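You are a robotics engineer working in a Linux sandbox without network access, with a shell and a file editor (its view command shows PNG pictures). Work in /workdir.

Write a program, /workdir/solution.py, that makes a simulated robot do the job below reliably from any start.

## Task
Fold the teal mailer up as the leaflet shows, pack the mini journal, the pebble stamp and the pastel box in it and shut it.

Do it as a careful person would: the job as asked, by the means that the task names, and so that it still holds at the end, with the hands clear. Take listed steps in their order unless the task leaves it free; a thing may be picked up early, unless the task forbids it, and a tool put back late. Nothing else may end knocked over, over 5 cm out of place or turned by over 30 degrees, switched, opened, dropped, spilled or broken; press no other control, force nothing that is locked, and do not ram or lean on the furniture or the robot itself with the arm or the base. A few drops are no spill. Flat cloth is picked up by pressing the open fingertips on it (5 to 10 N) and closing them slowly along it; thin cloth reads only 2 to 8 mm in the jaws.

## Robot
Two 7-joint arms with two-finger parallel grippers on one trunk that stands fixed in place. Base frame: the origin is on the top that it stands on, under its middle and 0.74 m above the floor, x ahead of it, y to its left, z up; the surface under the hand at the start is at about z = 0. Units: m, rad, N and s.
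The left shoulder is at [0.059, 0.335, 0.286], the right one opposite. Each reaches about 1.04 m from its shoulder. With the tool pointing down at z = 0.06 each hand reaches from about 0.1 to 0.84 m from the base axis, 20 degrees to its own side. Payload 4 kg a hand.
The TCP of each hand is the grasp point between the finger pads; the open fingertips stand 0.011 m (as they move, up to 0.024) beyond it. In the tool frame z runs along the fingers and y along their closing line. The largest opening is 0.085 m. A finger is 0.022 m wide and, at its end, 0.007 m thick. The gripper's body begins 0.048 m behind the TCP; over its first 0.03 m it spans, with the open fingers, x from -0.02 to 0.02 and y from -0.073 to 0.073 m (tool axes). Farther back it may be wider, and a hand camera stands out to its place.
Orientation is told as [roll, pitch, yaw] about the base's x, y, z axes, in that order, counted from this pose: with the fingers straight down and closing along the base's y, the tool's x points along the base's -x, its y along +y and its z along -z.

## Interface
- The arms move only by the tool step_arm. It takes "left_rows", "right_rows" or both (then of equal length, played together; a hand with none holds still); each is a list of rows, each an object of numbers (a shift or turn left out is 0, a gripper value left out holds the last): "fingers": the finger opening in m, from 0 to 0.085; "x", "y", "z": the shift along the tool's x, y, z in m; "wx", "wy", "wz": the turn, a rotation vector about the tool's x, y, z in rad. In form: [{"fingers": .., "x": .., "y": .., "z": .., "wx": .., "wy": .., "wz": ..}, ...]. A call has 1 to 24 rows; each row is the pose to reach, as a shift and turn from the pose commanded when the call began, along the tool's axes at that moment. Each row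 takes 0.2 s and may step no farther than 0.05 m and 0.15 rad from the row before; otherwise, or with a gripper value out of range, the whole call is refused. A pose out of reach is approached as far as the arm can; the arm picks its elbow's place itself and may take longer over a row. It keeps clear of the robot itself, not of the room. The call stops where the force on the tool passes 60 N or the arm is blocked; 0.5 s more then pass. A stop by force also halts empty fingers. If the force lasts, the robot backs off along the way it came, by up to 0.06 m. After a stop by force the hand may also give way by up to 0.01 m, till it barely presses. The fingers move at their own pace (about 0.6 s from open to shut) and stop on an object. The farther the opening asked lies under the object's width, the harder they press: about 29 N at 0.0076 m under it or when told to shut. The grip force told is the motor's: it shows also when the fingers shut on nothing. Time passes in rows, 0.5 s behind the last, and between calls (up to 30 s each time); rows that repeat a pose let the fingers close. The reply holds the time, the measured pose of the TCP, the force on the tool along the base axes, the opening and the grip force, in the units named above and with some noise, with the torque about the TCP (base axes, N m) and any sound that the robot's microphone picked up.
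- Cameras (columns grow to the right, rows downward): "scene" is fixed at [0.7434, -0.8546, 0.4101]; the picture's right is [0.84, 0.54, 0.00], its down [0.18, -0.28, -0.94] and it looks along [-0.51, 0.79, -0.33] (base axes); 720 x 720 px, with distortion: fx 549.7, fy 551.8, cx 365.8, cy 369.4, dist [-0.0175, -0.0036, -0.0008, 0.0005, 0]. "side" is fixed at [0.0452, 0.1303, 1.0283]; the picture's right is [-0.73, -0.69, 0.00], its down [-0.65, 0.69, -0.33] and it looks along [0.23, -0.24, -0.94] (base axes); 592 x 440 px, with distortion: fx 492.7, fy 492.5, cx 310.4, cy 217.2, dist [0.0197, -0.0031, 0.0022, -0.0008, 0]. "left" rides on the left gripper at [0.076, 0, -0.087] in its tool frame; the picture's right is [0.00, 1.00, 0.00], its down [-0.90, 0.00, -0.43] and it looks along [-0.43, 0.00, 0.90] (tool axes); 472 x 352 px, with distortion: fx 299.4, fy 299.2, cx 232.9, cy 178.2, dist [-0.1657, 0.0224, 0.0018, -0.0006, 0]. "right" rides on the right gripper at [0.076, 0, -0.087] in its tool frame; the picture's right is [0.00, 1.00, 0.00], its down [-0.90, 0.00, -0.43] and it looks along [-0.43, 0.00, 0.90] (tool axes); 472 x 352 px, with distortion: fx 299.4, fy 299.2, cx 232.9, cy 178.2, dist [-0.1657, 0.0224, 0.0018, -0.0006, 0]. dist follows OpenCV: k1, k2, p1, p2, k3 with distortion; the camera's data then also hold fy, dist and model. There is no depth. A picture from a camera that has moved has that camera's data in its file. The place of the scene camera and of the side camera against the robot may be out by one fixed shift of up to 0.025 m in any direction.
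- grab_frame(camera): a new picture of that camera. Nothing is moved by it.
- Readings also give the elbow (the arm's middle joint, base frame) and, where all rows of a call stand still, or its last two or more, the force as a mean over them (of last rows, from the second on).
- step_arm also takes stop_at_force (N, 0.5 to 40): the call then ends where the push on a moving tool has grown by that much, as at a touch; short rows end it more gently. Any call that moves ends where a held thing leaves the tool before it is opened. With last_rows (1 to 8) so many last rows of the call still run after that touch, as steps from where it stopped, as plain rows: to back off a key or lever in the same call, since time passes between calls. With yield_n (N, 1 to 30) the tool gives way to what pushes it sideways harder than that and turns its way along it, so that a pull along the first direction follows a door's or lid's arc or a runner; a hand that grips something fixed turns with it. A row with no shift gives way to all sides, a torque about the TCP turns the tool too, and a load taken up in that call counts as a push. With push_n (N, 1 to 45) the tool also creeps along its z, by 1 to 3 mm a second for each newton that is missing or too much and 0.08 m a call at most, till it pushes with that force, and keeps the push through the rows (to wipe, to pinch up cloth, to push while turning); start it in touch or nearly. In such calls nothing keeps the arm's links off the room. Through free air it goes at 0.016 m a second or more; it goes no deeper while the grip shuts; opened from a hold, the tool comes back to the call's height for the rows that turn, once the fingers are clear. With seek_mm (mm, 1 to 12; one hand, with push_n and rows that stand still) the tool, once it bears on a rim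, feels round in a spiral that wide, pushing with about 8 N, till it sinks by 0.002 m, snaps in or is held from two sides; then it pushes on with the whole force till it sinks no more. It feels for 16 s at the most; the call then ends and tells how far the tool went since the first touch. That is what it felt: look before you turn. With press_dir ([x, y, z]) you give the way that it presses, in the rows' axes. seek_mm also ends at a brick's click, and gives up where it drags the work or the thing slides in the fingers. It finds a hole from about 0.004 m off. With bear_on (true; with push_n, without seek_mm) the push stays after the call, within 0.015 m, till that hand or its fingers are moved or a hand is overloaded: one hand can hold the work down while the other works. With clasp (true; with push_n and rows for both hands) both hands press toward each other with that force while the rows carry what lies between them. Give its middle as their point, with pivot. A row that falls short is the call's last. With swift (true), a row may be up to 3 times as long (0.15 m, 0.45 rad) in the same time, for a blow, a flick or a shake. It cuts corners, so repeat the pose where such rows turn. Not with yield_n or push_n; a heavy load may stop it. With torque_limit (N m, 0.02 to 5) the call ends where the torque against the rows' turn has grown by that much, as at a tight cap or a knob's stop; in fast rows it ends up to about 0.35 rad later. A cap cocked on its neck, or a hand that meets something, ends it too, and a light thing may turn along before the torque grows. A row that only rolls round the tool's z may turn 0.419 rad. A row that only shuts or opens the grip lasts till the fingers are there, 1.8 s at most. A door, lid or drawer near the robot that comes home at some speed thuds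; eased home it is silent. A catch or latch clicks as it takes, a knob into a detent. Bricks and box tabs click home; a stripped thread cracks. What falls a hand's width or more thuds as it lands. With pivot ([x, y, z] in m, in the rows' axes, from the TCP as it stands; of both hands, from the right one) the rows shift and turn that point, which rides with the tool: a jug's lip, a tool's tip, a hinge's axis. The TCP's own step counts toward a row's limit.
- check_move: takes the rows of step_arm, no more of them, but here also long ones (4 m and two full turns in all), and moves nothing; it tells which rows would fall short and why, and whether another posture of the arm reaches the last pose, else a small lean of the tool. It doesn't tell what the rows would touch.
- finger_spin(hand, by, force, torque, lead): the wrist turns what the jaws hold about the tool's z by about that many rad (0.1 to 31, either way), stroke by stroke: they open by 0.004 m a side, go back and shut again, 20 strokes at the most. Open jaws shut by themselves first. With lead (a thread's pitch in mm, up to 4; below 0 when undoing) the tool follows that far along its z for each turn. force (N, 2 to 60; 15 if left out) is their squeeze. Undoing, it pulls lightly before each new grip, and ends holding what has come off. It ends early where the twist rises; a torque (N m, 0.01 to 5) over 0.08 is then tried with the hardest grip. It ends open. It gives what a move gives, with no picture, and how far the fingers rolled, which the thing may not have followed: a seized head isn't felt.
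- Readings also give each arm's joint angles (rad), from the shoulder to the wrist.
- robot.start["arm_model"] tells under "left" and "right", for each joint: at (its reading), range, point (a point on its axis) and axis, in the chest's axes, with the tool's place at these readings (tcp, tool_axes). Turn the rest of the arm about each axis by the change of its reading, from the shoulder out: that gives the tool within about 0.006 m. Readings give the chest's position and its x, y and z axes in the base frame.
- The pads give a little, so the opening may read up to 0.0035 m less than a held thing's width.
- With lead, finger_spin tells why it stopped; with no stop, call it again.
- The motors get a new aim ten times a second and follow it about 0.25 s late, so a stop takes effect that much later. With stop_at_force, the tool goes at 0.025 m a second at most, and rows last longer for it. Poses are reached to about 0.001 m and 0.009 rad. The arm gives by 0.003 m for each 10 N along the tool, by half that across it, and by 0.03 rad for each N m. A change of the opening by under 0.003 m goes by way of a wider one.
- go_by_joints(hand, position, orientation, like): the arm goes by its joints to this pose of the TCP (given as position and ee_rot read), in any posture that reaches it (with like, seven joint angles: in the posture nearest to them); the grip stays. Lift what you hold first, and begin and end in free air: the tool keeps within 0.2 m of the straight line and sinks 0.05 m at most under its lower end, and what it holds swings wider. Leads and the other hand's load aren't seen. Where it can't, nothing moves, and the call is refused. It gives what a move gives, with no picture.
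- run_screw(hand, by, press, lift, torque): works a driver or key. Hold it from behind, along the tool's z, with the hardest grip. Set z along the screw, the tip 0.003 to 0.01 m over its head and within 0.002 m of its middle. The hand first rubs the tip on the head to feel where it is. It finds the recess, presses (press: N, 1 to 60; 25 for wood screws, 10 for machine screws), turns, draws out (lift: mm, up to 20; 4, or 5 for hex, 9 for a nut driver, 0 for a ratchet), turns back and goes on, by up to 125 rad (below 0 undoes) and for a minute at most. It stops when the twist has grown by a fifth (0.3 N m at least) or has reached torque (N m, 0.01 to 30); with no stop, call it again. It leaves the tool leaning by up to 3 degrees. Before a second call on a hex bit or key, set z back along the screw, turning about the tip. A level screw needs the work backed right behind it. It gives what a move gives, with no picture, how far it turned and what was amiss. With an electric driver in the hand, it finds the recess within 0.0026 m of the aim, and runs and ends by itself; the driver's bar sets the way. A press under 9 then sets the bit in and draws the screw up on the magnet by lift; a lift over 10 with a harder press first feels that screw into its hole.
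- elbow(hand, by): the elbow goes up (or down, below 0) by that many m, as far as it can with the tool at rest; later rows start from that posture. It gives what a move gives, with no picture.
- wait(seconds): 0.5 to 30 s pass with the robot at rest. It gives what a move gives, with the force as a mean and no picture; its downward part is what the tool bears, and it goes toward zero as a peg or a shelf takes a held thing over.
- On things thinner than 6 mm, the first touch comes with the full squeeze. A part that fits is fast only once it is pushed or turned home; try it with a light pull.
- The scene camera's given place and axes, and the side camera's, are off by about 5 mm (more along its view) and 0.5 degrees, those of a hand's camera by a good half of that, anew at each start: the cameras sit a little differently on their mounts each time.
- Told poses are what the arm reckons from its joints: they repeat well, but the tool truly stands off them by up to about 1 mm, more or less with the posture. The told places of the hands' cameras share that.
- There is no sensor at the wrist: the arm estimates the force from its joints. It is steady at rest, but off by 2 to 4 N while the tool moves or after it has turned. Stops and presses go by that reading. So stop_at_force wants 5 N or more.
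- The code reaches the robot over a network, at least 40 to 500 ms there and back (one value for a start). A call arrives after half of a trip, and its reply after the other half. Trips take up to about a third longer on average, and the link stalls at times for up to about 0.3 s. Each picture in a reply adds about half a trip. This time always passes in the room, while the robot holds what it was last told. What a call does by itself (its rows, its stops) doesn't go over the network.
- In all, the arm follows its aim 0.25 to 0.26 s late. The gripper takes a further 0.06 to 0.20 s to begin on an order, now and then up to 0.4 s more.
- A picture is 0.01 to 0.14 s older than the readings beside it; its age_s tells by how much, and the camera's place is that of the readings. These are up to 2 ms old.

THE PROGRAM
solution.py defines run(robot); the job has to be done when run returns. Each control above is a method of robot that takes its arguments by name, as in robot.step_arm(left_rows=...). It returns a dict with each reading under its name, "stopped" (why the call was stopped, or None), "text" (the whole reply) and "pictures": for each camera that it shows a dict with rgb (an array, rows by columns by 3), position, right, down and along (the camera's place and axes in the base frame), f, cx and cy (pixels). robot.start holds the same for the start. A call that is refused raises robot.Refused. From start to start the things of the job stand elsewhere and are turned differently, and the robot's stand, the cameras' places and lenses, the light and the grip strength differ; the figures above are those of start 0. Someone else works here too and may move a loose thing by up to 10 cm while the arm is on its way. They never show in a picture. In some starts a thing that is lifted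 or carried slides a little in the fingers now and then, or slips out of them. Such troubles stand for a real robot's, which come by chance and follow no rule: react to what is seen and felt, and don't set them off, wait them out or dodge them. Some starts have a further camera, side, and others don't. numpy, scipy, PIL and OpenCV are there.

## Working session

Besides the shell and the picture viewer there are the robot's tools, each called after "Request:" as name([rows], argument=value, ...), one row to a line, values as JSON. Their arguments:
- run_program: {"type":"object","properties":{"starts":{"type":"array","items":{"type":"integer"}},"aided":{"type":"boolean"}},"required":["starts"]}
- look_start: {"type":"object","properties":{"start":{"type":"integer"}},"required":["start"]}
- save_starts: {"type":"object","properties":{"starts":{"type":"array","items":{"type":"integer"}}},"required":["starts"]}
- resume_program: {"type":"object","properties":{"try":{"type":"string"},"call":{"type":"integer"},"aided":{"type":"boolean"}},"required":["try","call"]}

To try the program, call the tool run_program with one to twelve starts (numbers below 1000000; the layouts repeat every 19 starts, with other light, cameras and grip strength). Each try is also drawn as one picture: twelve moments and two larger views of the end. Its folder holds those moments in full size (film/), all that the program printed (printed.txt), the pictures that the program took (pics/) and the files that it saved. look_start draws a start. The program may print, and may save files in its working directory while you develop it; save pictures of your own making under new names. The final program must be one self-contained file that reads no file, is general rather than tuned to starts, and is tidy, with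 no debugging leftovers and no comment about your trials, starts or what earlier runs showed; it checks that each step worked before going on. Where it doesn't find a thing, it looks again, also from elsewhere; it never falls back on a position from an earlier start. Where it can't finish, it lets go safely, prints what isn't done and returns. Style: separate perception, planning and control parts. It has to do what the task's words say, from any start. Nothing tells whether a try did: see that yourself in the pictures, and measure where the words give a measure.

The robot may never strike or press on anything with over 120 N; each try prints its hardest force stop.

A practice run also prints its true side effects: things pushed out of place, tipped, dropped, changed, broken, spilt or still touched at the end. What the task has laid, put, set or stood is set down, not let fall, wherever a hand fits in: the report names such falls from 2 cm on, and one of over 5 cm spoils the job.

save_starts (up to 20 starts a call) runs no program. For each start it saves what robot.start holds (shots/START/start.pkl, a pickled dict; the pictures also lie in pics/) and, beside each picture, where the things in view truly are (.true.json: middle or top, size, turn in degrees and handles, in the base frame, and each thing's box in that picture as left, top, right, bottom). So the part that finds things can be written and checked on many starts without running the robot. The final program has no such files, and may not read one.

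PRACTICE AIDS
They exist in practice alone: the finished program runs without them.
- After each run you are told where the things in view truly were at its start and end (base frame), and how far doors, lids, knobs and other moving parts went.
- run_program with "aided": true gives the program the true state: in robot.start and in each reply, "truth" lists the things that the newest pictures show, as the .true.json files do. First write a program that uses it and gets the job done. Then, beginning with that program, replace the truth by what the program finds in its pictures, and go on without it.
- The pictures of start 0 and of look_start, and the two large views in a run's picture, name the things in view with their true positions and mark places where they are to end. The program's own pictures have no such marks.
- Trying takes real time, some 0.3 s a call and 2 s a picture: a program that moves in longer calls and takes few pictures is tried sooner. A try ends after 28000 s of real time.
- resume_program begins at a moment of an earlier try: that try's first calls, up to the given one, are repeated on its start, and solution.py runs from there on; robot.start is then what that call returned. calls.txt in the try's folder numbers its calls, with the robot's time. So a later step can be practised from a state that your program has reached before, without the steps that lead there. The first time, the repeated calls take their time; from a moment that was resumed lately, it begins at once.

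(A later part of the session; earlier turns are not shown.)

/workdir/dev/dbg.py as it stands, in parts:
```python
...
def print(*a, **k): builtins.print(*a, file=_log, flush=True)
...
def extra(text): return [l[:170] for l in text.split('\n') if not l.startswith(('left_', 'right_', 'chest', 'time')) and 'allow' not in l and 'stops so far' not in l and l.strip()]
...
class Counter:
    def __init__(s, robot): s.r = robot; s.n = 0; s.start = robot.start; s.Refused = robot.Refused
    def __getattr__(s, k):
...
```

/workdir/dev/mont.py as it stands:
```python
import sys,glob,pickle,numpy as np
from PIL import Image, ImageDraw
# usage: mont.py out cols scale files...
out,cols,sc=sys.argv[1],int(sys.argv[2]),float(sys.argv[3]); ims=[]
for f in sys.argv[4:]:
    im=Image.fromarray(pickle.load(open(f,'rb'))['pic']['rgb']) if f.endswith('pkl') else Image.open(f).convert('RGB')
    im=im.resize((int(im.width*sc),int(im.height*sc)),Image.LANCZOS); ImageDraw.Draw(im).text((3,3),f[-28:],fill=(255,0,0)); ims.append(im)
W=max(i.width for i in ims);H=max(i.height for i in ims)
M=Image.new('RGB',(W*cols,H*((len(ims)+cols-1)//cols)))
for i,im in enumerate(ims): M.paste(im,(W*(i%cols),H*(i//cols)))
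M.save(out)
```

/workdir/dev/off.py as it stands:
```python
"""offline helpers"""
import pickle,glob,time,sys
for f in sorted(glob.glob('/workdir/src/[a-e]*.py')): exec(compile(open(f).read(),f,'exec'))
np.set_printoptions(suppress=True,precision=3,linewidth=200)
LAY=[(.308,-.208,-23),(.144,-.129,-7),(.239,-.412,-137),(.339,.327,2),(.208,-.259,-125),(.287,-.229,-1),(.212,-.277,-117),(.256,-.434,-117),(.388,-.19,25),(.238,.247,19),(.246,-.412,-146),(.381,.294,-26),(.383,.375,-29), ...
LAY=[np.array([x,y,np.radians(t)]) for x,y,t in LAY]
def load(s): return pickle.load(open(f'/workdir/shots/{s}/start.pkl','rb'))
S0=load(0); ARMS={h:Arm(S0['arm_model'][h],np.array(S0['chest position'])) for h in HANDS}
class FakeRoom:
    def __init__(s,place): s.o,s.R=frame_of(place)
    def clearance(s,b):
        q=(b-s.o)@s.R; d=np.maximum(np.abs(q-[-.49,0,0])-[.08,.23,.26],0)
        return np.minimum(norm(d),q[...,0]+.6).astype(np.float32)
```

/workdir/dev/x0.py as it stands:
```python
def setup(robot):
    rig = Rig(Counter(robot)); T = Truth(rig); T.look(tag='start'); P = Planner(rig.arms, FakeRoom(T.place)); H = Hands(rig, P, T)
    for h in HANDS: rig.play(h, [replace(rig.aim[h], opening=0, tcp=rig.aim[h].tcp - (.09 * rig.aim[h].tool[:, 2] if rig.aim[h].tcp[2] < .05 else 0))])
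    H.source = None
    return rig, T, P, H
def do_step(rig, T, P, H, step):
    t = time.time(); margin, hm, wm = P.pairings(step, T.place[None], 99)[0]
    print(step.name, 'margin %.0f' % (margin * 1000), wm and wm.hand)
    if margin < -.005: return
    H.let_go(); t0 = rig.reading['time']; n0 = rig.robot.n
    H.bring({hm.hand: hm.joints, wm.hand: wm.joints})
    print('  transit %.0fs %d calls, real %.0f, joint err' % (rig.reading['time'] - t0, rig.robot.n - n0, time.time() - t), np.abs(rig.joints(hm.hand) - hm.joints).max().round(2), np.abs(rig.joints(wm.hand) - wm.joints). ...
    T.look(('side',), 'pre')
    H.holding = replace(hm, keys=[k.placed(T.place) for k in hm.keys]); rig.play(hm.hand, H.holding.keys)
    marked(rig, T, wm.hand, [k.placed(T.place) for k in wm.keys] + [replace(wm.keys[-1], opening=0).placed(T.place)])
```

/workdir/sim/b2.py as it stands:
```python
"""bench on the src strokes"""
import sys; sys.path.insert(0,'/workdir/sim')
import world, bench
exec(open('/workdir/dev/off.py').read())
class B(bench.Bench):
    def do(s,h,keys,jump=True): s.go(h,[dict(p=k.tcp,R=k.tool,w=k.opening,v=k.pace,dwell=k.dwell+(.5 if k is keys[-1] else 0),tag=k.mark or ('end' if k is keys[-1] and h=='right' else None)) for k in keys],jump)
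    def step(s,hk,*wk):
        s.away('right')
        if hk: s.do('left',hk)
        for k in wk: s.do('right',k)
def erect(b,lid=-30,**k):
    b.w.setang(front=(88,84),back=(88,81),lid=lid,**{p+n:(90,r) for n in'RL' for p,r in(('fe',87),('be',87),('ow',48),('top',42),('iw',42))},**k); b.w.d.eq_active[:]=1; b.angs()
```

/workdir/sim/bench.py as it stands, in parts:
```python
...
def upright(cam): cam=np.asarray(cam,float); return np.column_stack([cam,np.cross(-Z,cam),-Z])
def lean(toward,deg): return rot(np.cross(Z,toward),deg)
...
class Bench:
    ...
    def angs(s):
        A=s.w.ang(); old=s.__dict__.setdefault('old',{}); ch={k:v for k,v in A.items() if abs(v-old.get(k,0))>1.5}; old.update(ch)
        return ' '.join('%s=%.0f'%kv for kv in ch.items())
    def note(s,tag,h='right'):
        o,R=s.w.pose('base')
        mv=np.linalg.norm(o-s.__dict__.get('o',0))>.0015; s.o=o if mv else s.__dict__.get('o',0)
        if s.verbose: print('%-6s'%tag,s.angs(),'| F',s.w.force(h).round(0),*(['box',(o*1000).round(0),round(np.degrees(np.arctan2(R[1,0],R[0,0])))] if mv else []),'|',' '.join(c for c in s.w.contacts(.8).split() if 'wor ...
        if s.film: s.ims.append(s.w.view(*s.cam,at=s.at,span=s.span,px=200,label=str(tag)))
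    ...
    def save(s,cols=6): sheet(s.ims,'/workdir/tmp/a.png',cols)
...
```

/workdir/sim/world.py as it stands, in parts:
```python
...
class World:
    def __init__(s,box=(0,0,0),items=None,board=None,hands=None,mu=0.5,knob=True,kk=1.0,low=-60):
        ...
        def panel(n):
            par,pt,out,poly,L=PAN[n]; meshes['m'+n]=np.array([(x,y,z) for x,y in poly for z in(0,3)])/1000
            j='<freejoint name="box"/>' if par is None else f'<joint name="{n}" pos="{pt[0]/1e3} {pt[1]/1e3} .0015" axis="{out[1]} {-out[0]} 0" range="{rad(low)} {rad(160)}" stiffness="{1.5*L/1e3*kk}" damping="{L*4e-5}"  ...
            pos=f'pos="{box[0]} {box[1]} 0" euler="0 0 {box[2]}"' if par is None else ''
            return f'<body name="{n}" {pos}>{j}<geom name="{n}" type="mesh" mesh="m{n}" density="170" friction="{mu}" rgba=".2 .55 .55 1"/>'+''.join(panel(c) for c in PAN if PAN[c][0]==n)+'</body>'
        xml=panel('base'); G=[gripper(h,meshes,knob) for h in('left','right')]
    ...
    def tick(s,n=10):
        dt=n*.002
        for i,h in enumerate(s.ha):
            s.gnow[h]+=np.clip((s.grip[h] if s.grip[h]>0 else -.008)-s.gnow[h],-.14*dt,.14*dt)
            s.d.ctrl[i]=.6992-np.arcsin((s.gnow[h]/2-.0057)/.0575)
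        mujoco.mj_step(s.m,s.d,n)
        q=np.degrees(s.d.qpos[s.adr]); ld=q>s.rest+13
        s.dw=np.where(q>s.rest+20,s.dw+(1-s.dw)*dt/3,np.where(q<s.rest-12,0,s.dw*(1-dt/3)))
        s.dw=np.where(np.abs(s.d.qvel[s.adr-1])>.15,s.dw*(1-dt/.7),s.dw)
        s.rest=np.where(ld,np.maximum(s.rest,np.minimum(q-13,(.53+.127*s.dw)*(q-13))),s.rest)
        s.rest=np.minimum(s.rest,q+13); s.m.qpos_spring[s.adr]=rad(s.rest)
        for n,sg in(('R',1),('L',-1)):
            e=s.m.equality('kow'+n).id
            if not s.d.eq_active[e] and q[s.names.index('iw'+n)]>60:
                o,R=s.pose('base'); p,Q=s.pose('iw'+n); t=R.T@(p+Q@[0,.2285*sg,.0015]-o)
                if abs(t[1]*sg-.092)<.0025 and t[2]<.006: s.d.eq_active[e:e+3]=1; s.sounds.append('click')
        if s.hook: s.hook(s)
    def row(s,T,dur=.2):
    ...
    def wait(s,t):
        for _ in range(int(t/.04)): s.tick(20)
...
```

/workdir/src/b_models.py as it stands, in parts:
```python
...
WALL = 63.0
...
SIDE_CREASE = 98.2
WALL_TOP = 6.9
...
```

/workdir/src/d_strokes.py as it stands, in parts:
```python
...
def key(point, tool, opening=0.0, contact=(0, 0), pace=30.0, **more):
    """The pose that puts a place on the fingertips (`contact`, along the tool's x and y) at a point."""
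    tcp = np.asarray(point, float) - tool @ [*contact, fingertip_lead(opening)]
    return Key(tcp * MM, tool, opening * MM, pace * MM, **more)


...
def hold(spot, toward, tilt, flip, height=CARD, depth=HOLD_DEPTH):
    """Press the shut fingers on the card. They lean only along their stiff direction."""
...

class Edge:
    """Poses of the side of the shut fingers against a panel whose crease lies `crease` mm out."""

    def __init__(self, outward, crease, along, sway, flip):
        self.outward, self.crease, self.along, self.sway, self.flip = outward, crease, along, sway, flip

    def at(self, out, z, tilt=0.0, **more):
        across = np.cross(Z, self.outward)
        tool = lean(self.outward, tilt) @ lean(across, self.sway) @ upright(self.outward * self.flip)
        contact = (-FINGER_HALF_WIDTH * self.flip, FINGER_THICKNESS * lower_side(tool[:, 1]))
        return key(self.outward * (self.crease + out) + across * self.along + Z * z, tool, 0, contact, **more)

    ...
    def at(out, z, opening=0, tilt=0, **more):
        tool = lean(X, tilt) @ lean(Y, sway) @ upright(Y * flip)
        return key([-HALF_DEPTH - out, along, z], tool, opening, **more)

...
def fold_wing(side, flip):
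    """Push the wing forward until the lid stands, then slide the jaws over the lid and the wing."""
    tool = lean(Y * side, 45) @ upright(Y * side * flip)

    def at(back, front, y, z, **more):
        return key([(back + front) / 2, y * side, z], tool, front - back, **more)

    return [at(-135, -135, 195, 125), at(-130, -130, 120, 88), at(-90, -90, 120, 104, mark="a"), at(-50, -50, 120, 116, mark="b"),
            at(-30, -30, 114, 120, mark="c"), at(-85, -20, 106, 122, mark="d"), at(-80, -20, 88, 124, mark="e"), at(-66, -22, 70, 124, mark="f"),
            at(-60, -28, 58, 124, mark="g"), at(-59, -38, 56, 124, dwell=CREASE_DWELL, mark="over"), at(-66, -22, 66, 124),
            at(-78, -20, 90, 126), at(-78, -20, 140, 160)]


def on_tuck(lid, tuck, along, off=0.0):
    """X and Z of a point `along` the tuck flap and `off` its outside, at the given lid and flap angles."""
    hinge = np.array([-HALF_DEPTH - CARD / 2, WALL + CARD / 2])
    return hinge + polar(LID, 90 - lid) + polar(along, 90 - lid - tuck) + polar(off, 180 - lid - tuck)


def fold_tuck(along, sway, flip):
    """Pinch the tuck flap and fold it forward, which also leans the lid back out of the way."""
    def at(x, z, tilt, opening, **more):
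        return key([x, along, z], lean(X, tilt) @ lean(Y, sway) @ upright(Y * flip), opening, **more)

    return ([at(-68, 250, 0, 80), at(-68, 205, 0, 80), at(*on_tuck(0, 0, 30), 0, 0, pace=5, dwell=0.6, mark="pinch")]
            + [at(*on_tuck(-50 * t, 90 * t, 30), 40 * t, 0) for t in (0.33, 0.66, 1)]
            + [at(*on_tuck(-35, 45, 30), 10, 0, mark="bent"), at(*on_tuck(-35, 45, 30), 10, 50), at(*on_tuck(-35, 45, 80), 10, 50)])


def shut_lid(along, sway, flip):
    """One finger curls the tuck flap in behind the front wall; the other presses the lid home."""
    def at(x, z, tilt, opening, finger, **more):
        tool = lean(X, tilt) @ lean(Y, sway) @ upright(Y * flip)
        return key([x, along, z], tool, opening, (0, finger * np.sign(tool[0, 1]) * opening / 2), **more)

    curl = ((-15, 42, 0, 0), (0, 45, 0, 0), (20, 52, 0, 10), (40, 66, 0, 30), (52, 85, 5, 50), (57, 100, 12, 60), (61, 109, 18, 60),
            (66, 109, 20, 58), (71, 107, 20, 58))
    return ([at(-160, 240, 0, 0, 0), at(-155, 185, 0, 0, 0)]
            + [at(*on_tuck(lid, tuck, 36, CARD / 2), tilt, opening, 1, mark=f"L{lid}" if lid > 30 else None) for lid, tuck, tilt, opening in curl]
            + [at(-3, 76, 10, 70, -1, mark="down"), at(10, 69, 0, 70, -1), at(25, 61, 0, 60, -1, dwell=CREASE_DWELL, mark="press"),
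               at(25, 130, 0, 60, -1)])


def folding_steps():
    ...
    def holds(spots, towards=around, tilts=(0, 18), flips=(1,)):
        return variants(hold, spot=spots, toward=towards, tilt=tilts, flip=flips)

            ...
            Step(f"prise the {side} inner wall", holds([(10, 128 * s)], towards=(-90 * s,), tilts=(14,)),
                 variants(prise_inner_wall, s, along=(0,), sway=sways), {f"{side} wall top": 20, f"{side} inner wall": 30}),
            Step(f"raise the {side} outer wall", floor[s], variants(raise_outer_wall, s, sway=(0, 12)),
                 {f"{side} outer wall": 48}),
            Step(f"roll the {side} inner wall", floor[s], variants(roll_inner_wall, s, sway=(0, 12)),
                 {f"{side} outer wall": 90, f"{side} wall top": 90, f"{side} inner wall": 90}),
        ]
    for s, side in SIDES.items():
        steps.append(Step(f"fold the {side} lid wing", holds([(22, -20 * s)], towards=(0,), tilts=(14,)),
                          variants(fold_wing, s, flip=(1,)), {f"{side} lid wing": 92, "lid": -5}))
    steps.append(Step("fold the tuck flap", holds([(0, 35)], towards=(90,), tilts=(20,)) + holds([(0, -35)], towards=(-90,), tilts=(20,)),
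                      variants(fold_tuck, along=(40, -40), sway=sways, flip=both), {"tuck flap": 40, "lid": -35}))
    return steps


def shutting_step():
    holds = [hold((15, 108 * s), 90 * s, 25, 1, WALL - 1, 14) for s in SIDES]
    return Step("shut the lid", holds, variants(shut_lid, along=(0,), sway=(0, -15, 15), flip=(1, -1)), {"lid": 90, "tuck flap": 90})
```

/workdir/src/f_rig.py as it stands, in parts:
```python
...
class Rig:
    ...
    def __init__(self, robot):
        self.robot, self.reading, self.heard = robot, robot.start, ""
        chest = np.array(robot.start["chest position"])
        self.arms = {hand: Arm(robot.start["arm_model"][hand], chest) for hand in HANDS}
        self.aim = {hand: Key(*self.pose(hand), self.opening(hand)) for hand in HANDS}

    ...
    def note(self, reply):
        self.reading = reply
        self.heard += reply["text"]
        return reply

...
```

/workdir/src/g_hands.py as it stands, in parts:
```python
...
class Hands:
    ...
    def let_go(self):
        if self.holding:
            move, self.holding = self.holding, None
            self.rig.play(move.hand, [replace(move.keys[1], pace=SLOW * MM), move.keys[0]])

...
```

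View /workdir/tmp/a.png

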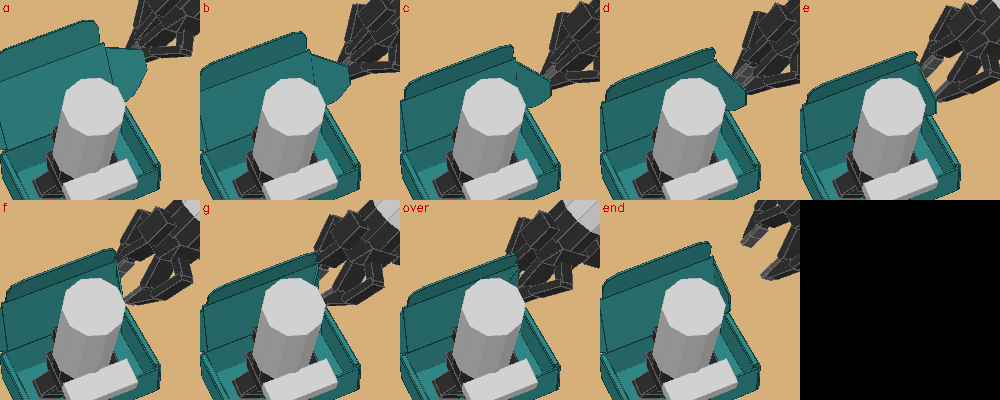

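```bash
cd /workdir && python3 - <<'E'
p='sim/world.py'; s=open(p).read()
s=s.replace("s.rest=np.minimum(s.rest,q+13);","s.rest=np.minimum(s.rest,np.maximum(q+13,.6*(q+13)));").replace("low=-60","low=-90")
open(p,'w').write(s)
p='sim/bench.py'; s=open(p).read()
s=s.replace("and 'base-left' not in c","and 'base-left' not in c and not __import__('re').match('.e.-top',c)")
open(p,'w').write(s)
p='src/d_strokes.py'; s=open(p).read()
s=s.replace('''class Edge:''','''def pinch(point, tool):
    """Come down over an upright panel and shut the fingers on it."""
    point = np.asarray(point, float)
    return [key(point - 70 * tool[:, 2], tool, 60), key(point, tool, 60), key(point, tool, 0, dwell=0.8)]


def pinch_side_wall(side, tilt):
    return pinch([22, (SIDE_CREASE - WALL_TOP / 2) * side, 38], lean(X, tilt) @ upright(X))


class Edge:''')
s=s.replace('holds([(22, -20 * s)], towards=(0,), tilts=(14,))','holds([(-5, -14 * s)], towards=(0,), tilts=(0,))')
a=s.index('    return ([at(-68, 250'); b=s.index('def shut_lid')
s=s[:a]+'''    return ([at(-68, 250, 0, 80), at(-68, 205, 0, 80), at(*on_tuck(-5, 5, 30), 0, 0, pace=5, dwell=0.6, mark="pinch")]
            + [at(*on_tuck(-70 * t, 105 * t, 30), 35 * t, 0) for t in (0.25, 0.5, 0.75)]
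            + [at(*on_tuck(-70, 105, 30), 35, 0, dwell=5, mark="over"), at(*on_tuck(-55, 80, 30), 25, 0),
               at(*on_tuck(-38, 58, 30), 20, 0, mark="bent"), at(*on_tuck(-38, 58, 30), 20, 50, dwell=0.4), at(*on_tuck(-38, 58, 80), 20, 50)])


'''+s[b:]
a=s.index('    curl = '); b=s.index('            + [at(*on_tuck(lid, tuck, 36')
s=s[:a]+'''    curl = ((-35, 58, 0, 0), (-15, 58, 0, 0), (0, 60, 0, 0), (20, 64, 0, 10), (40, 74, 0, 30), (52, 88, 5, 50), (57, 100, 12, 60), (61, 109, 18, 60),
            (66, 109, 20, 58), (71, 107, 20, 58))
    return ([at(-185, 230, 0, 0, 0), at(-175, 160, 0, 0, 0)]
'''+s[b:]
s=s.replace('(15, 108 * s), 90 * s, 25, 1, WALL - 1, 14','(15, 112 * s), 90 * s, 25, 1, WALL - 3, 14').replace('if lid > 30 else','if lid > 30 or lid == -15 else')
open(p,'w').write(s)
E
cat > tmp/s2.py <<'E'
exec(open('/workdir/sim/b2.py').read())
b=B(at=(-.04,0.0,.13),span=.30,cam=(-85,8),film=False); erect(b,tuck=18,lid=-23); b.verbose=False
b.step(hold((-5,-14),0,0,1),fold_wing(1,1)); print(b.angs())
b.step(hold((-5,14),0,0,1),fold_wing(-1,1)); print(b.angs()); b.film=b.verbose=True
b.step(pinch_side_wall(1,15),fold_tuck(-40,0,-1))
b.step(shutting_step().holds[0],shut_lid(0,0,-1)); b.save(7)
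E
python3 tmp/s2.py
```

```text
lid=-12 wingR=91
wingL=54
pinch  lid=-3 tuck=5 | F [-1. -0. -0.] box [-1. -0.  1.] 0 | rapad-tuck:29 rbpad-tuck:28 lbpad-owR:26 iwR-lapad:23
over   lid=-64 tuck=102 | F [-2. -1.  4.] | rapad-tuck:31 rbpad-tuck:27 lbpad-owR:29 iwR-lapad:29
bent   lid=-39 tuck=63 | F [ 1. -0.  1.] | rapad-tuck:29 rbpad-tuck:29 lbpad-owR:29 iwR-lapad:29
end    lid=-33 tuck=57 | F [0. 0. 0.] | lbpad-owR:29 iwR-lapad:29
L-15   lid=-12 tuck=61 | F [ 1. -0.  1.] box [-13.  -7.   2.] -3 | rbpad-tuck:1
L40    lid=27 tuck=89 wingL=51 | F [ 0. -0.  5.] box [-12.  -7.  -0.] -3 | rapad-tuck:8 topL-wingL:20
L52     | F [ 4. -1. 11.] | rafol-tuck:8 topL-wingL:17
L57    tuck=100 wingL=48 | F [ 6. -0. 20.] box [-13.  -7.   2.] -3 | rafol-tuck:10 topL-wingL:27
L61    tuck=105 | F [ 7. -0. 22.] | rafol-tuck:41 topL-wingL:32
L66    lid=29 tuck=107 wingL=46 | F [ 9. -1. 26.] box [-13.  -7.   0.] -3 | rafol-tuck:12 topL-wingL:34
L71    wingL=44 | F [ 8. -3. 21.] box [-16.  -7.  -0.] -4 | rafol-tuck:9 topL-wingL:25
down   lid=32 wingL=40 | F [12. -2. 37.] box [-20.  -8.   3.] -4 | racpl-tuck:28 rafol-tuck:4 topL-wingL:64
press  lid=68 tuck=71 wingL=-13 | F [ 0. -0.  1.] box [-66.  -2.  -0.] -4 | rafol-tuck:1 topL-wingL:5
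end    lid=38 tuck=57 wingL=-6 | F [-0.  0.  0.] | 
```

View /workdir/tmp/a.png

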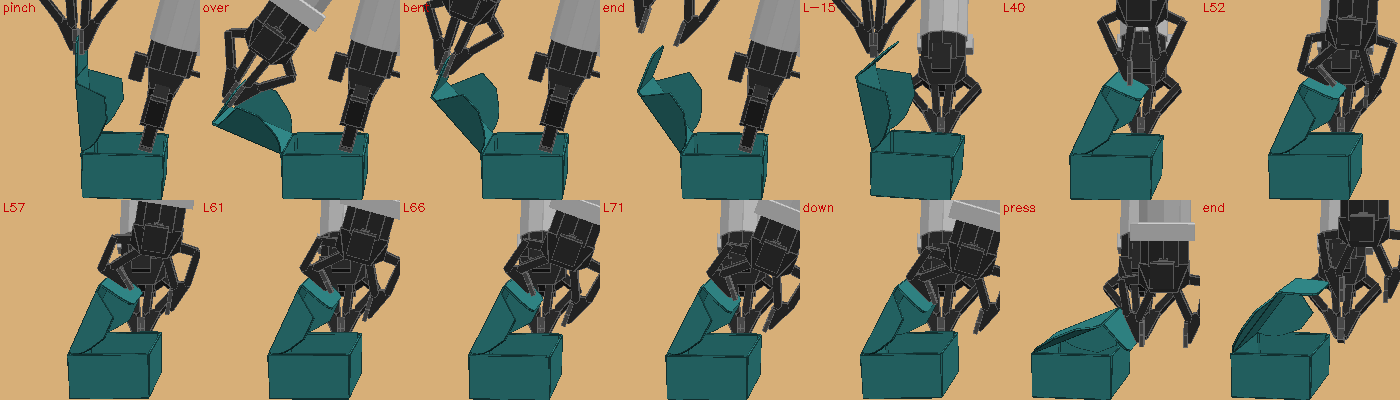

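```bash
cd /workdir && cat > tmp/s3.py <<'E'
exec(open('/workdir/sim/b2.py').read())
b=B(at=(-.04,-0.06,.13),span=.24,cam=(-150,50),film=True); erect(b,tuck=18,lid=-12,wingR=91)
b.step(hold((-5,14),0,0,1),fold_wing(-1,1)); b.save(5)
E
python3 tmp/s3.py
```

```text
a      lid=-10 wingL=5 | F [ 1. -0.  0.] box [-5. -1. -1.] -3 | 
b      lid=-2 wingL=35 | F [-0. -0.  0.] | rbfol-wingL:1
c      wingL=54 | F [-1. -1. -0.] | lBODY-lid:3 rbpad-wingL:4
d      wingL=69 | F [-1. -2.  0.] | rbpad-wingL:4
e      wingL=87 | F [-1. -2.  1.] | rbpad-wingL:3
f      wingL=95 | F [ -2. -13.   3.] box [-7.  3. -1.] -5 | rapad-wingL:22
g      wingL=110 | F [-1. -3.  0.] box [-9.  5. -0.] -6 | rapad-wingL:2 rbpad-wingL:2
over   lid=-17 wingL=98 | F [-0. -2. -0.] box [-12.   5.  -0.] -8 | rapad-wingL:2
end    lid=-13 wingL=55 | F [-0. -0.  0.] | 
```

```bash
cd /workdir && cat > tmp/s3.py <<'E'
exec(open('/workdir/sim/b2.py').read())
for tl in(0,5):
  b=B(at=(-.04,-0.06,.13),span=.24,cam=(-150,50),film=False); erect(b,tuck=18,lid=-12,wingR=91)
  b.w.wait(1); b.note('0','left')
  b.do('left',[replace(k,mark='h') for k in hold((-5,14),0,tl,1)])
E
python3 tmp/s3.py
```

```text
0       | F [-0.  0.  0.] | 
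h       | F [ 0. -0. -0.] | 
h       | F [-0. -0. -2.] | 
h       | F [-4. -1. 32.] box [-2. -1. -1.] -1 | 
0       | F [-0.  0.  0.] | 
h       | F [-0. -0. -0.] | 
h       | F [-0.  0. -2.] | 
h       | F [-7. -0. 32.] box [-4. -1. -1.] -1 | 
```

```bash
cd /workdir && python3 - <<'E'
p='sim/world.py'; s=open(p).read()
s=s.replace("        if s.hook:","""            if s.d.eq_active[e]:
                for g in('fe','be'): s.m.geom(g+n).contype=0; s.m.geom(g+n).conaffinity=0
        if s.hook:""")
open(p,'w').write(s)
p='src/d_strokes.py'; s=open(p).read()
s=s.replace('at(-85, -20, 106, 122, mark="d"), at(-80, -20, 88, 124, mark="e"), at(-66, -22, 70, 124, mark="f")','at(-90, -18, 106, 122, mark="d"), at(-90, -18, 76, 124, mark="e"), at(-66, -22, 68, 124, mark="f")')
open(p,'w').write(s)
E
python3 tmp/s2.py
```

```text
front=84 back=80 lid=-9 feR=87 beR=87 wingR=90 feL=87 beL=87
wingL=44
pinch   | F [ 0. -0.  0.] box [-4. -0. -0.] 0 | lbpad-owR:29 iwR-lapad:29
over   back=66 lid=-17 | F [0. 0. 0.] | lbpad-owR:29 iwR-lapad:29
bent   back=74 lid=-11 | F [1. 0. 1.] | lbpad-owR:29 iwR-lapad:29
end    back=77 lid=-9 | F [ 0. -0.  0.] | lbpad-owR:29 iwR-lapad:29
L-15   back=88 lid=-0 tuck=21 | F [ 1. -0.  0.] box [-15.  -7.   2.] -2 | 
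L40    back=91 lid=29 tuck=30 wingL=39 | F [-1. -1.  8.] box [-13.  -7.  14.] -2 | back-topR:4 back-iwR:3 back-topL:4 back-iwL:3 lid-rapad:12 topL-wingL:74
L52    lid=35 tuck=71 wingL=27 | F [-1. -2. 11.] | back-topR:11 back-iwR:8 back-topL:11 back-iwL:8 lid-rapad:10 rbpad-tuck:8 topL-wingL:111 lbpad-owR:5
L57    lid=50 tuck=44 wingL=0 | F [-0. -1.  1.] box [-14.  -7.   8.] -2 | back-topR:3 back-iwR:2 back-topL:3 back-iwL:2 rbpad-tuck:2 topL-wingL:29
L61    lid=58 tuck=42 wingL=-11 | F [-0. -1.  1.] box [-15.  -7.   3.] -2 | back-topR:1 back-topL:1 rbpad-tuck:1 topL-wingL:13
L66    lid=64 wingL=-16 | F [ 0. -1.  1.] box [-15.  -7.   1.] -2 | rbpad-tuck:1 topL-wingL:12
L71    lid=68 wingL=-20 | F [ 0. -1.  1.] | rbpad-tuck:1 topL-wingL:12
down   lid=76 tuck=40 wingL=-26 | F [-1. -1.  2.] box [-15.  -7.   3.] -2 | back-topR:1 back-topL:1 lid-rapad:3 topL-wingL:12
press  lid=81 tuck=37 wingL=-29 | F [-0. -0.  2.] box [-8. -7. 18.] -2 | lid-rapad:1 topL-wingL:11
end    lid=53 tuck=34 wingL=-13 | F [-0.  0.  0.] box [-11.  -7.  -0.] -2 | topL-wingL:2
```

View /workdir/tmp/a.png

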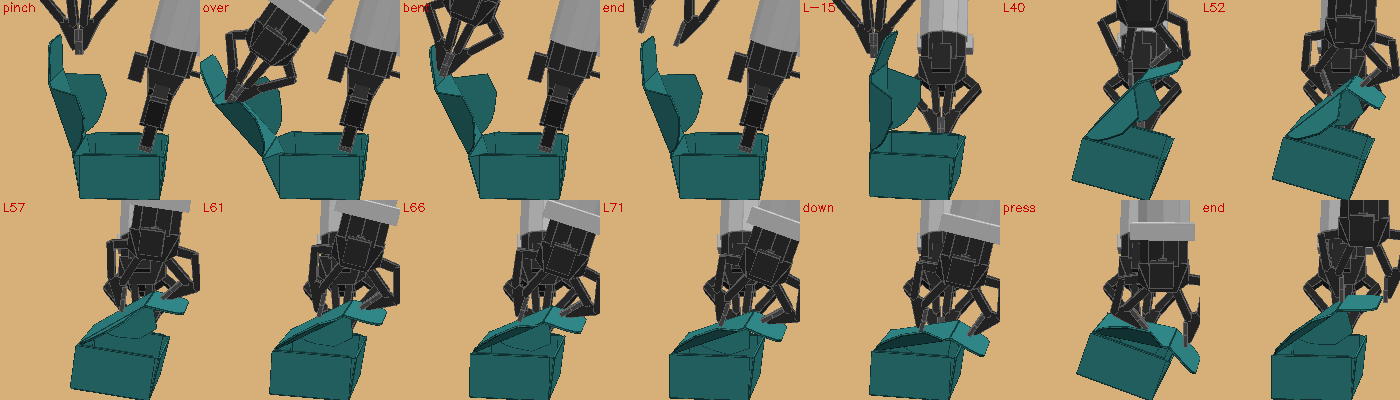

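```bash
cd /workdir && python3 - <<'E'
p='sim/world.py'; s=open(p).read()
s=s.replace("""            if s.d.eq_active[e]:
                for g in('fe','be'): s.m.geom(g+n).contype=0; s.m.geom(g+n).conaffinity=0
""","")
s=s.replace('''<geom name="{n}" type="mesh" mesh="m{n}" density="170"''','''<geom name="{n}" {shape} density="170"''')
s=s.replace('''            pos=f'pos="{box[0]}''','''            shape='type="box" size=".0565 .098 .0015" pos="0 0 .0015"' if par is None else f'type="mesh" mesh="m{n}"'
            pos=f'pos="{box[0]}''')
open(p,'w').write(s)
E
python3 tmp/s2.py
cat > dev/x1.py <<'E'
def run(robot):
    rig, T, P, H = setup(robot)
    try:
        S = folding_steps()
        for step in [S[3]] + S[6:8] + S[11:14]: do_step(rig, T, P, H, step)
    except Exception: print(traceback.format_exc()[-600:], extra(rig.reading['text']))
    H.let_go()
E
python3 - <<'E'
p='/workdir/dev/dbg.py'; s=open(p).read()
s=s.replace("s.start = robot.start; s.Refused","s.start = dict(robot.start); s.start.setdefault('pictures', {}); s.start.setdefault('arm_model', ARM_MODEL); s.Refused")
import pickle
s+='ARM_MODEL = '+repr(pickle.load(open('/workdir/shots/0/start.pkl','rb'))['arm_model'])+'\n'
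open(p,'w').write(s)
E
dev/mk dev/x0.py dev/x1.py
```

```text
lid=-12 wingR=92
wingL=92
pinch  lid=-4 tuck=6 | F [-1.  0. -1.] | rapad-tuck:30 rbpad-tuck:29 lbpad-owR:30 iwR-lapad:29
over   lid=-64 tuck=102 | F [-1. -0.  4.] | rapad-tuck:30 rbpad-tuck:27 lbpad-owR:29 iwR-lapad:29
bent   lid=-39 tuck=64 | F [1. 0. 1.] | rapad-tuck:29 rbpad-tuck:29 lbpad-owR:29 iwR-lapad:29
end    lid=-32 tuck=57 | F [ 0. -0.  0.] | lbpad-owR:29 iwR-lapad:29
L-15   lid=-17 tuck=60 | F [ 1. -0.  0.] | rbpad-tuck:1 lapad-topR:9 lbpad-topR:9
L40    lid=35 tuck=69 | F [ 1. -0.  0.] | rbpad-tuck:2 lapad-topR:9 lbpad-topR:9
L52    lid=51 tuck=75 | F [ 2. -0.  2.] | lid-rapad:2 rbpad-tuck:3 lapad-topR:9 lbpad-topR:9
L57    lid=57 tuck=84 | F [ 3. -0.  1.] | rbpad-tuck:4 lapad-topR:9 lbpad-topR:9
L61    lid=61 tuck=97 | F [ 4. -0.  2.] box [ 1. -1. -0.] 0 | rbpad-tuck:5 lapad-topR:9 lbpad-topR:9
L66    lid=66 tuck=102 | F [ 5. -1.  2.] | rbpad-tuck:6 lapad-topR:9 lbpad-topR:9
L71    lid=71 | F [ 5. -1.  1.] | rbpad-tuck:6 lapad-topR:9 lbpad-topR:9
down   lid=73 tuck=98 | F [-3. -0.  5.] | lid-rapad:3 lapad-topR:9 lbpad-topR:9
press  lid=94 tuck=86 | F [ 0. -1.  2.] box [ 1. -5. -0.] 0 | base-tuck:1 front-tuck:2 lid-rapad:2 lapad-owR:2 lbpad-owR:2
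end     | F [-0.  0.  0.] box [ 1. -7. -0.] 0 | front-tuck:2
```

Request:
resume_program(try="012_start17", call=54, aided=true)

```text
start 17: the program ran to its end; ended at 299 s after 87 calls; force stops 1, the hardest at 60 N; side effects: swap box left side is still touched; swap box left inner is still touched; picture: runs/013_start17/film.png
truly, at the start (base frame, m): teal mailer middle [0.345, -0.194, 0.002], turned 85.0 degrees; mini journal middle [0.374, 0.113, 0.015], turned -161.0 degrees; teal mailer inside top [0.341, -0.193, 0.003], turned 85.0 degrees; pebble stamp middle [0.345, 0.215, 0.016], turned -170.0 degrees; pastel box middle [0.323, 0.311, 0.015], turned -162.0 degrees; teal mailer right front ear middle [0.441, -0.081, 0.002], turned to -0.0 degrees (shut 90.0, open 0.0); narrow walnut board middle [0.349, 0.206, 0.003], turned -165.0 degrees; teal mailer front wall middle [0.432, -0.201, 0.002], turned to 0.0 degrees (shut 90.0, open 0.0); teal mailer right outer wall middle [0.356, -0.064, 0.002], turned to -0.0 degrees (shut 90.0, open 0.0); teal mailer right wall top middle [0.359, -0.029, 0.002], turned to 0.0 degrees (shut 90.0, open 0.0); teal mailer right inner wall middle [0.361, 0.005, 0.002], turned to 0.0 degrees (shut 90.0, open 0.0); teal mailer right back ear middle [0.268, -0.067, 0.002], turned to 0.0 degrees (shut 90.0, open 0.0); teal mailer left front ear middle [0.422, -0.32, 0.002], turned to -0.0 degrees (shut 90.0, open 0.0); teal mailer back wall middle [0.257, -0.187, 0.002], turned to -0.0 degrees (shut 90.0, open 0.0); teal mailer left outer wall middle [0.334, -0.323, 0.002], turned to -0.0 degrees (shut 90.0, open 0.0); teal mailer left wall top middle [0.331, -0.358, 0.002], turned to 0.0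 degrees (shut 90.0, open 0.0)
truly, at the end (base frame, m): teal mailer middle [0.351, -0.21, 0.002], turned 82.0 degrees; mini journal middle [0.374, 0.113, 0.015], turned -161.0 degrees; teal mailer inside top [0.347, -0.209, 0.003], turned 82.0 degrees; pebble stamp middle [0.345, 0.215, 0.016], turned -170.0 degrees; pastel box middle [0.323, 0.311, 0.015], turned -162.0 degrees; teal mailer left wall top middle [0.338, -0.306, 0.068], turned to 30.9 degrees (shut 90.0, open 0.0); teal mailer left inner wall middle [0.341, -0.284, 0.047], turned to 109.0 degrees (shut 90.0, open 0.0); teal mailer left outer wall middle [0.338, -0.308, 0.033], turned to 89.4 degrees (shut 90.0, open 0.0); teal mailer left front ear middle [0.378, -0.309, 0.037], turned to 90.4 degrees (shut 90.0, open 0.0); teal mailer left back ear middle [0.298, -0.299, 0.038], turned to 89.7 degrees (shut 90.0, open 0.0); teal mailer front wall middle [0.415, -0.218, 0.032], turned to 76.1 degrees (shut 90.0, open 0.0); teal mailer back wall middle [0.286, -0.201, 0.032], turned to 73.7 degrees (shut 90.0, open 0.0); teal mailer right front ear middle [0.43, -0.099, 0.031], turned to -0.3 degrees (shut 90.0, open 0.0); teal mailer left lid wing middle [0.224, -0.304, 0.101], turned to 0.2 degrees (shut 90.0, open 0.0); teal mailer right lid wing middle [0.253, -0.085, 0.101], turned to 0.9 degrees (shut 90.0, open 0.0); teal mailer right back ear middle [0.301, -0.082, 0.03], turned to -5.0 degrees (shut 90.0, open 0.0)
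truly, parts that move: teal mailer right front ear turns from 90 (shut) to 0 (open) degrees: -0 at the start, -13.4 to -0 on the way, -0.3 at the end; teal mailer front wall turns from 90 (shut) to 0 (open) degrees: 0 at the start, 0 to 141.4 on the way, 76.1 at the end; teal mailer right outer wall turns from 90 (shut) to 0 (open) degrees: -0 at the start, -0 to 0.6 on the way, 0.6 at the end; teal mailer right wall top turns from 90 (shut) to 0 (open) degrees: 0 at the start, -0.1 to 0 on the way, -0.1 at the end; teal mailer right inner wall turns from 90 (shut) to 0 (open) degrees: 0 at the start, 0 to 0 on the way, -0 at the end; teal mailer right back ear turns from 90 (shut) to 0 (open) degrees: 0 at the start, -17.6 to 0.8 on the way, -5 at the end; teal mailer left front ear turns from 90 (shut) to 0 (open) degrees: -0 at the start, -13.4 to 153.6 on the way, 90.4 at the end; teal mailer back wall turns from 90 (shut) to 0 (open) degrees: -0 at the start, -0 to 142.8 on the way, 73.7 at the end
```

```bash
cd /workdir && dev/lg
```

```text
23:40:03
== runs/013_start17
crease the back wall margin 31 left
 transit 9s 3 calls, real 13, joint err 0.01 0.03
 a n9 t130 give [0 0 1] w0 front=80 tuck=24 back=58 BOX 347 -196 -5.2
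 b n11 t132 give [0 0 1] w0 back=72 lid=2
 over n14 t144 give [-4 0 9] w0 tuck=16 back=143 lid=-57 rbe=-18
 c n16 t147 give [0 0 1] w0 back=85 lid=-29 rbe=-5
 d n18 t150 give [ 0 0 -1] w0 back=79
 end n20 t153 give [0 0 1] w0 
fold the left front ear margin 31 right
 transit 16s 4 calls, real 23, joint err 0.01 0.01
 over n29 t186 give [ 1 -1 0] w0 lfe=153 lbe=-5 BOX 349 -197 -5.0
 end n31 t190 give [1 0 0] w0 front=78 lfe=91
fold the left back ear margin 31 right
 transit 2s 1 calls, real 8, joint err 0.02 0.02
 over n37 t209 give [1 0 0] w0 back=76 lbe=150 BOX 349 -199 -5.1
 end n39 t211 give [1 0 0] w0 back=75 lbe=89
prise the left inner wall margin 27 right
 transit 9s 3 calls, real 19, joint err 0.03 0.03
 in n46 t228 give [ 0 -11 3] w0 
 lift n48 t231 give [ 0 -7 4] w0 lwt=4 liw=50 BOX 352 -199 -5.5
 over n51 t237 give [ 0 -1 1] w0 lwt=11 liw=98
 end n53 t240 give [ 0 0 -1] w0 lwt=2 liw=55
raise the left outer wall margin 31 right
 transit 9s 3 calls, real 18, joint err 0.01 0.01
 pinch n60 t258 give [ 0 -2 1] w3 low=2 lwt=6 liw=82
 up n63 t264 give [ 1 -1 3] w3 lfe=100 low=92 lwt=-4 lbe=98 liw=2
 end n65 t268 give [1 0 1] w0 lfe=91 low=50 lwt=0 liw=27
roll the left inner wall margin 31 right
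 transit 4s 2 calls, real 10, joint err 0.01 0.03
 a n71 t279 give [0 0 1] w34 low=89 lbe=89 liw=30
 b n73 t281 give [ 0 -1 1] w43 front=76 lfe=123 low=97 lwt=5 back=73 lbe=116
 c n75 t284 give [1 0 1] w53 lfe=114 lwt=8 lbe=109 liw=61
 g n77 t286 give [0 0 1] w44 lfe=101 low=93 lwt=11 lbe=99 liw=92
 h n79 t287 give [0 0 2] w38 lfe=92 low=91 lbe=91 liw=121
 i n81 t290 give [ 0 3 11] w35 lfe=90 lwt=24 lbe=89 liw=117 BOX 353 -200 -6.1
 j n83 t292 give [ 0 4 17] w32 lwt=33 liw=114
 shut n85 t294 give [ 1 9 15] w30 lwt=38
"solution.py", line 927, in marked
 rig.play(hand, part); part = []; T.look(tag=k.mark or 'end'); status(rig, T, hand, k.mark or 'end')
 ~~~~~~~~^^^^^^^^^^^^
 File "solution.py", line 779, in play
 return self.send(hand, rows, options)
 ~~~~~~~~~^^^^^^^^^^^^^^^^^^^^^
 File "solution.py", line 795, in send
 raise Setback(f"the {hand} hand: {reply['stopped'] or 'out of reach'}")
<run_path>.Setback: the right hand: stopped in row 4 (left hand): the force on the tool passed its limit at 60 N (the readings are from after the stop); the commanded pose is now the measured one
 ['stopped in row 4 (left hand): the force on the tool passed its limit at 60 N (the readings are from after the stop); the commanded pose is now the measured one']
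```

```bash
cd /workdir/runs/013_start17 && ls *.jpg | tail -10 | tr '\n' ' '; ls film pics | tail -32 | tr '\n' ' '; python3 - <<'E'
import cv2,glob
im=cv2.imread('film.png'); print(im.shape)
E
python3 ../../dev/mont.py ../../tmp/a.png 4 0.85 $(ls *.jpg | tail -8)
```

```text
sc021_up.jpg sc022_end.jpg sc024_a.jpg sc025_b.jpg sc026_c.jpg sc027_g.jpg sc028_h.jpg sc029_i.jpg sc030_j.jpg sc031_shut.jpg 116_scene.json 116_scene.png 124_scene.json 124_scene.png 126_scene.json 126_scene.png 129_scene.json 129_scene.png 131_scene.json 131_scene.png 139_scene.json 139_scene.png 142_scene.json 142_scene.png 144_scene.json 144_scene.png 150_scene.json 150_scene.png 152_scene.json 152_scene.png 154_scene.json 154_scene.png 156_scene.json 156_scene.png 158_scene.json 158_scene.png 160_scene.json 160_scene.png 162_scene.json 162_scene.png 164_scene.json 164_scene.png (1000, 1280, 3)
```

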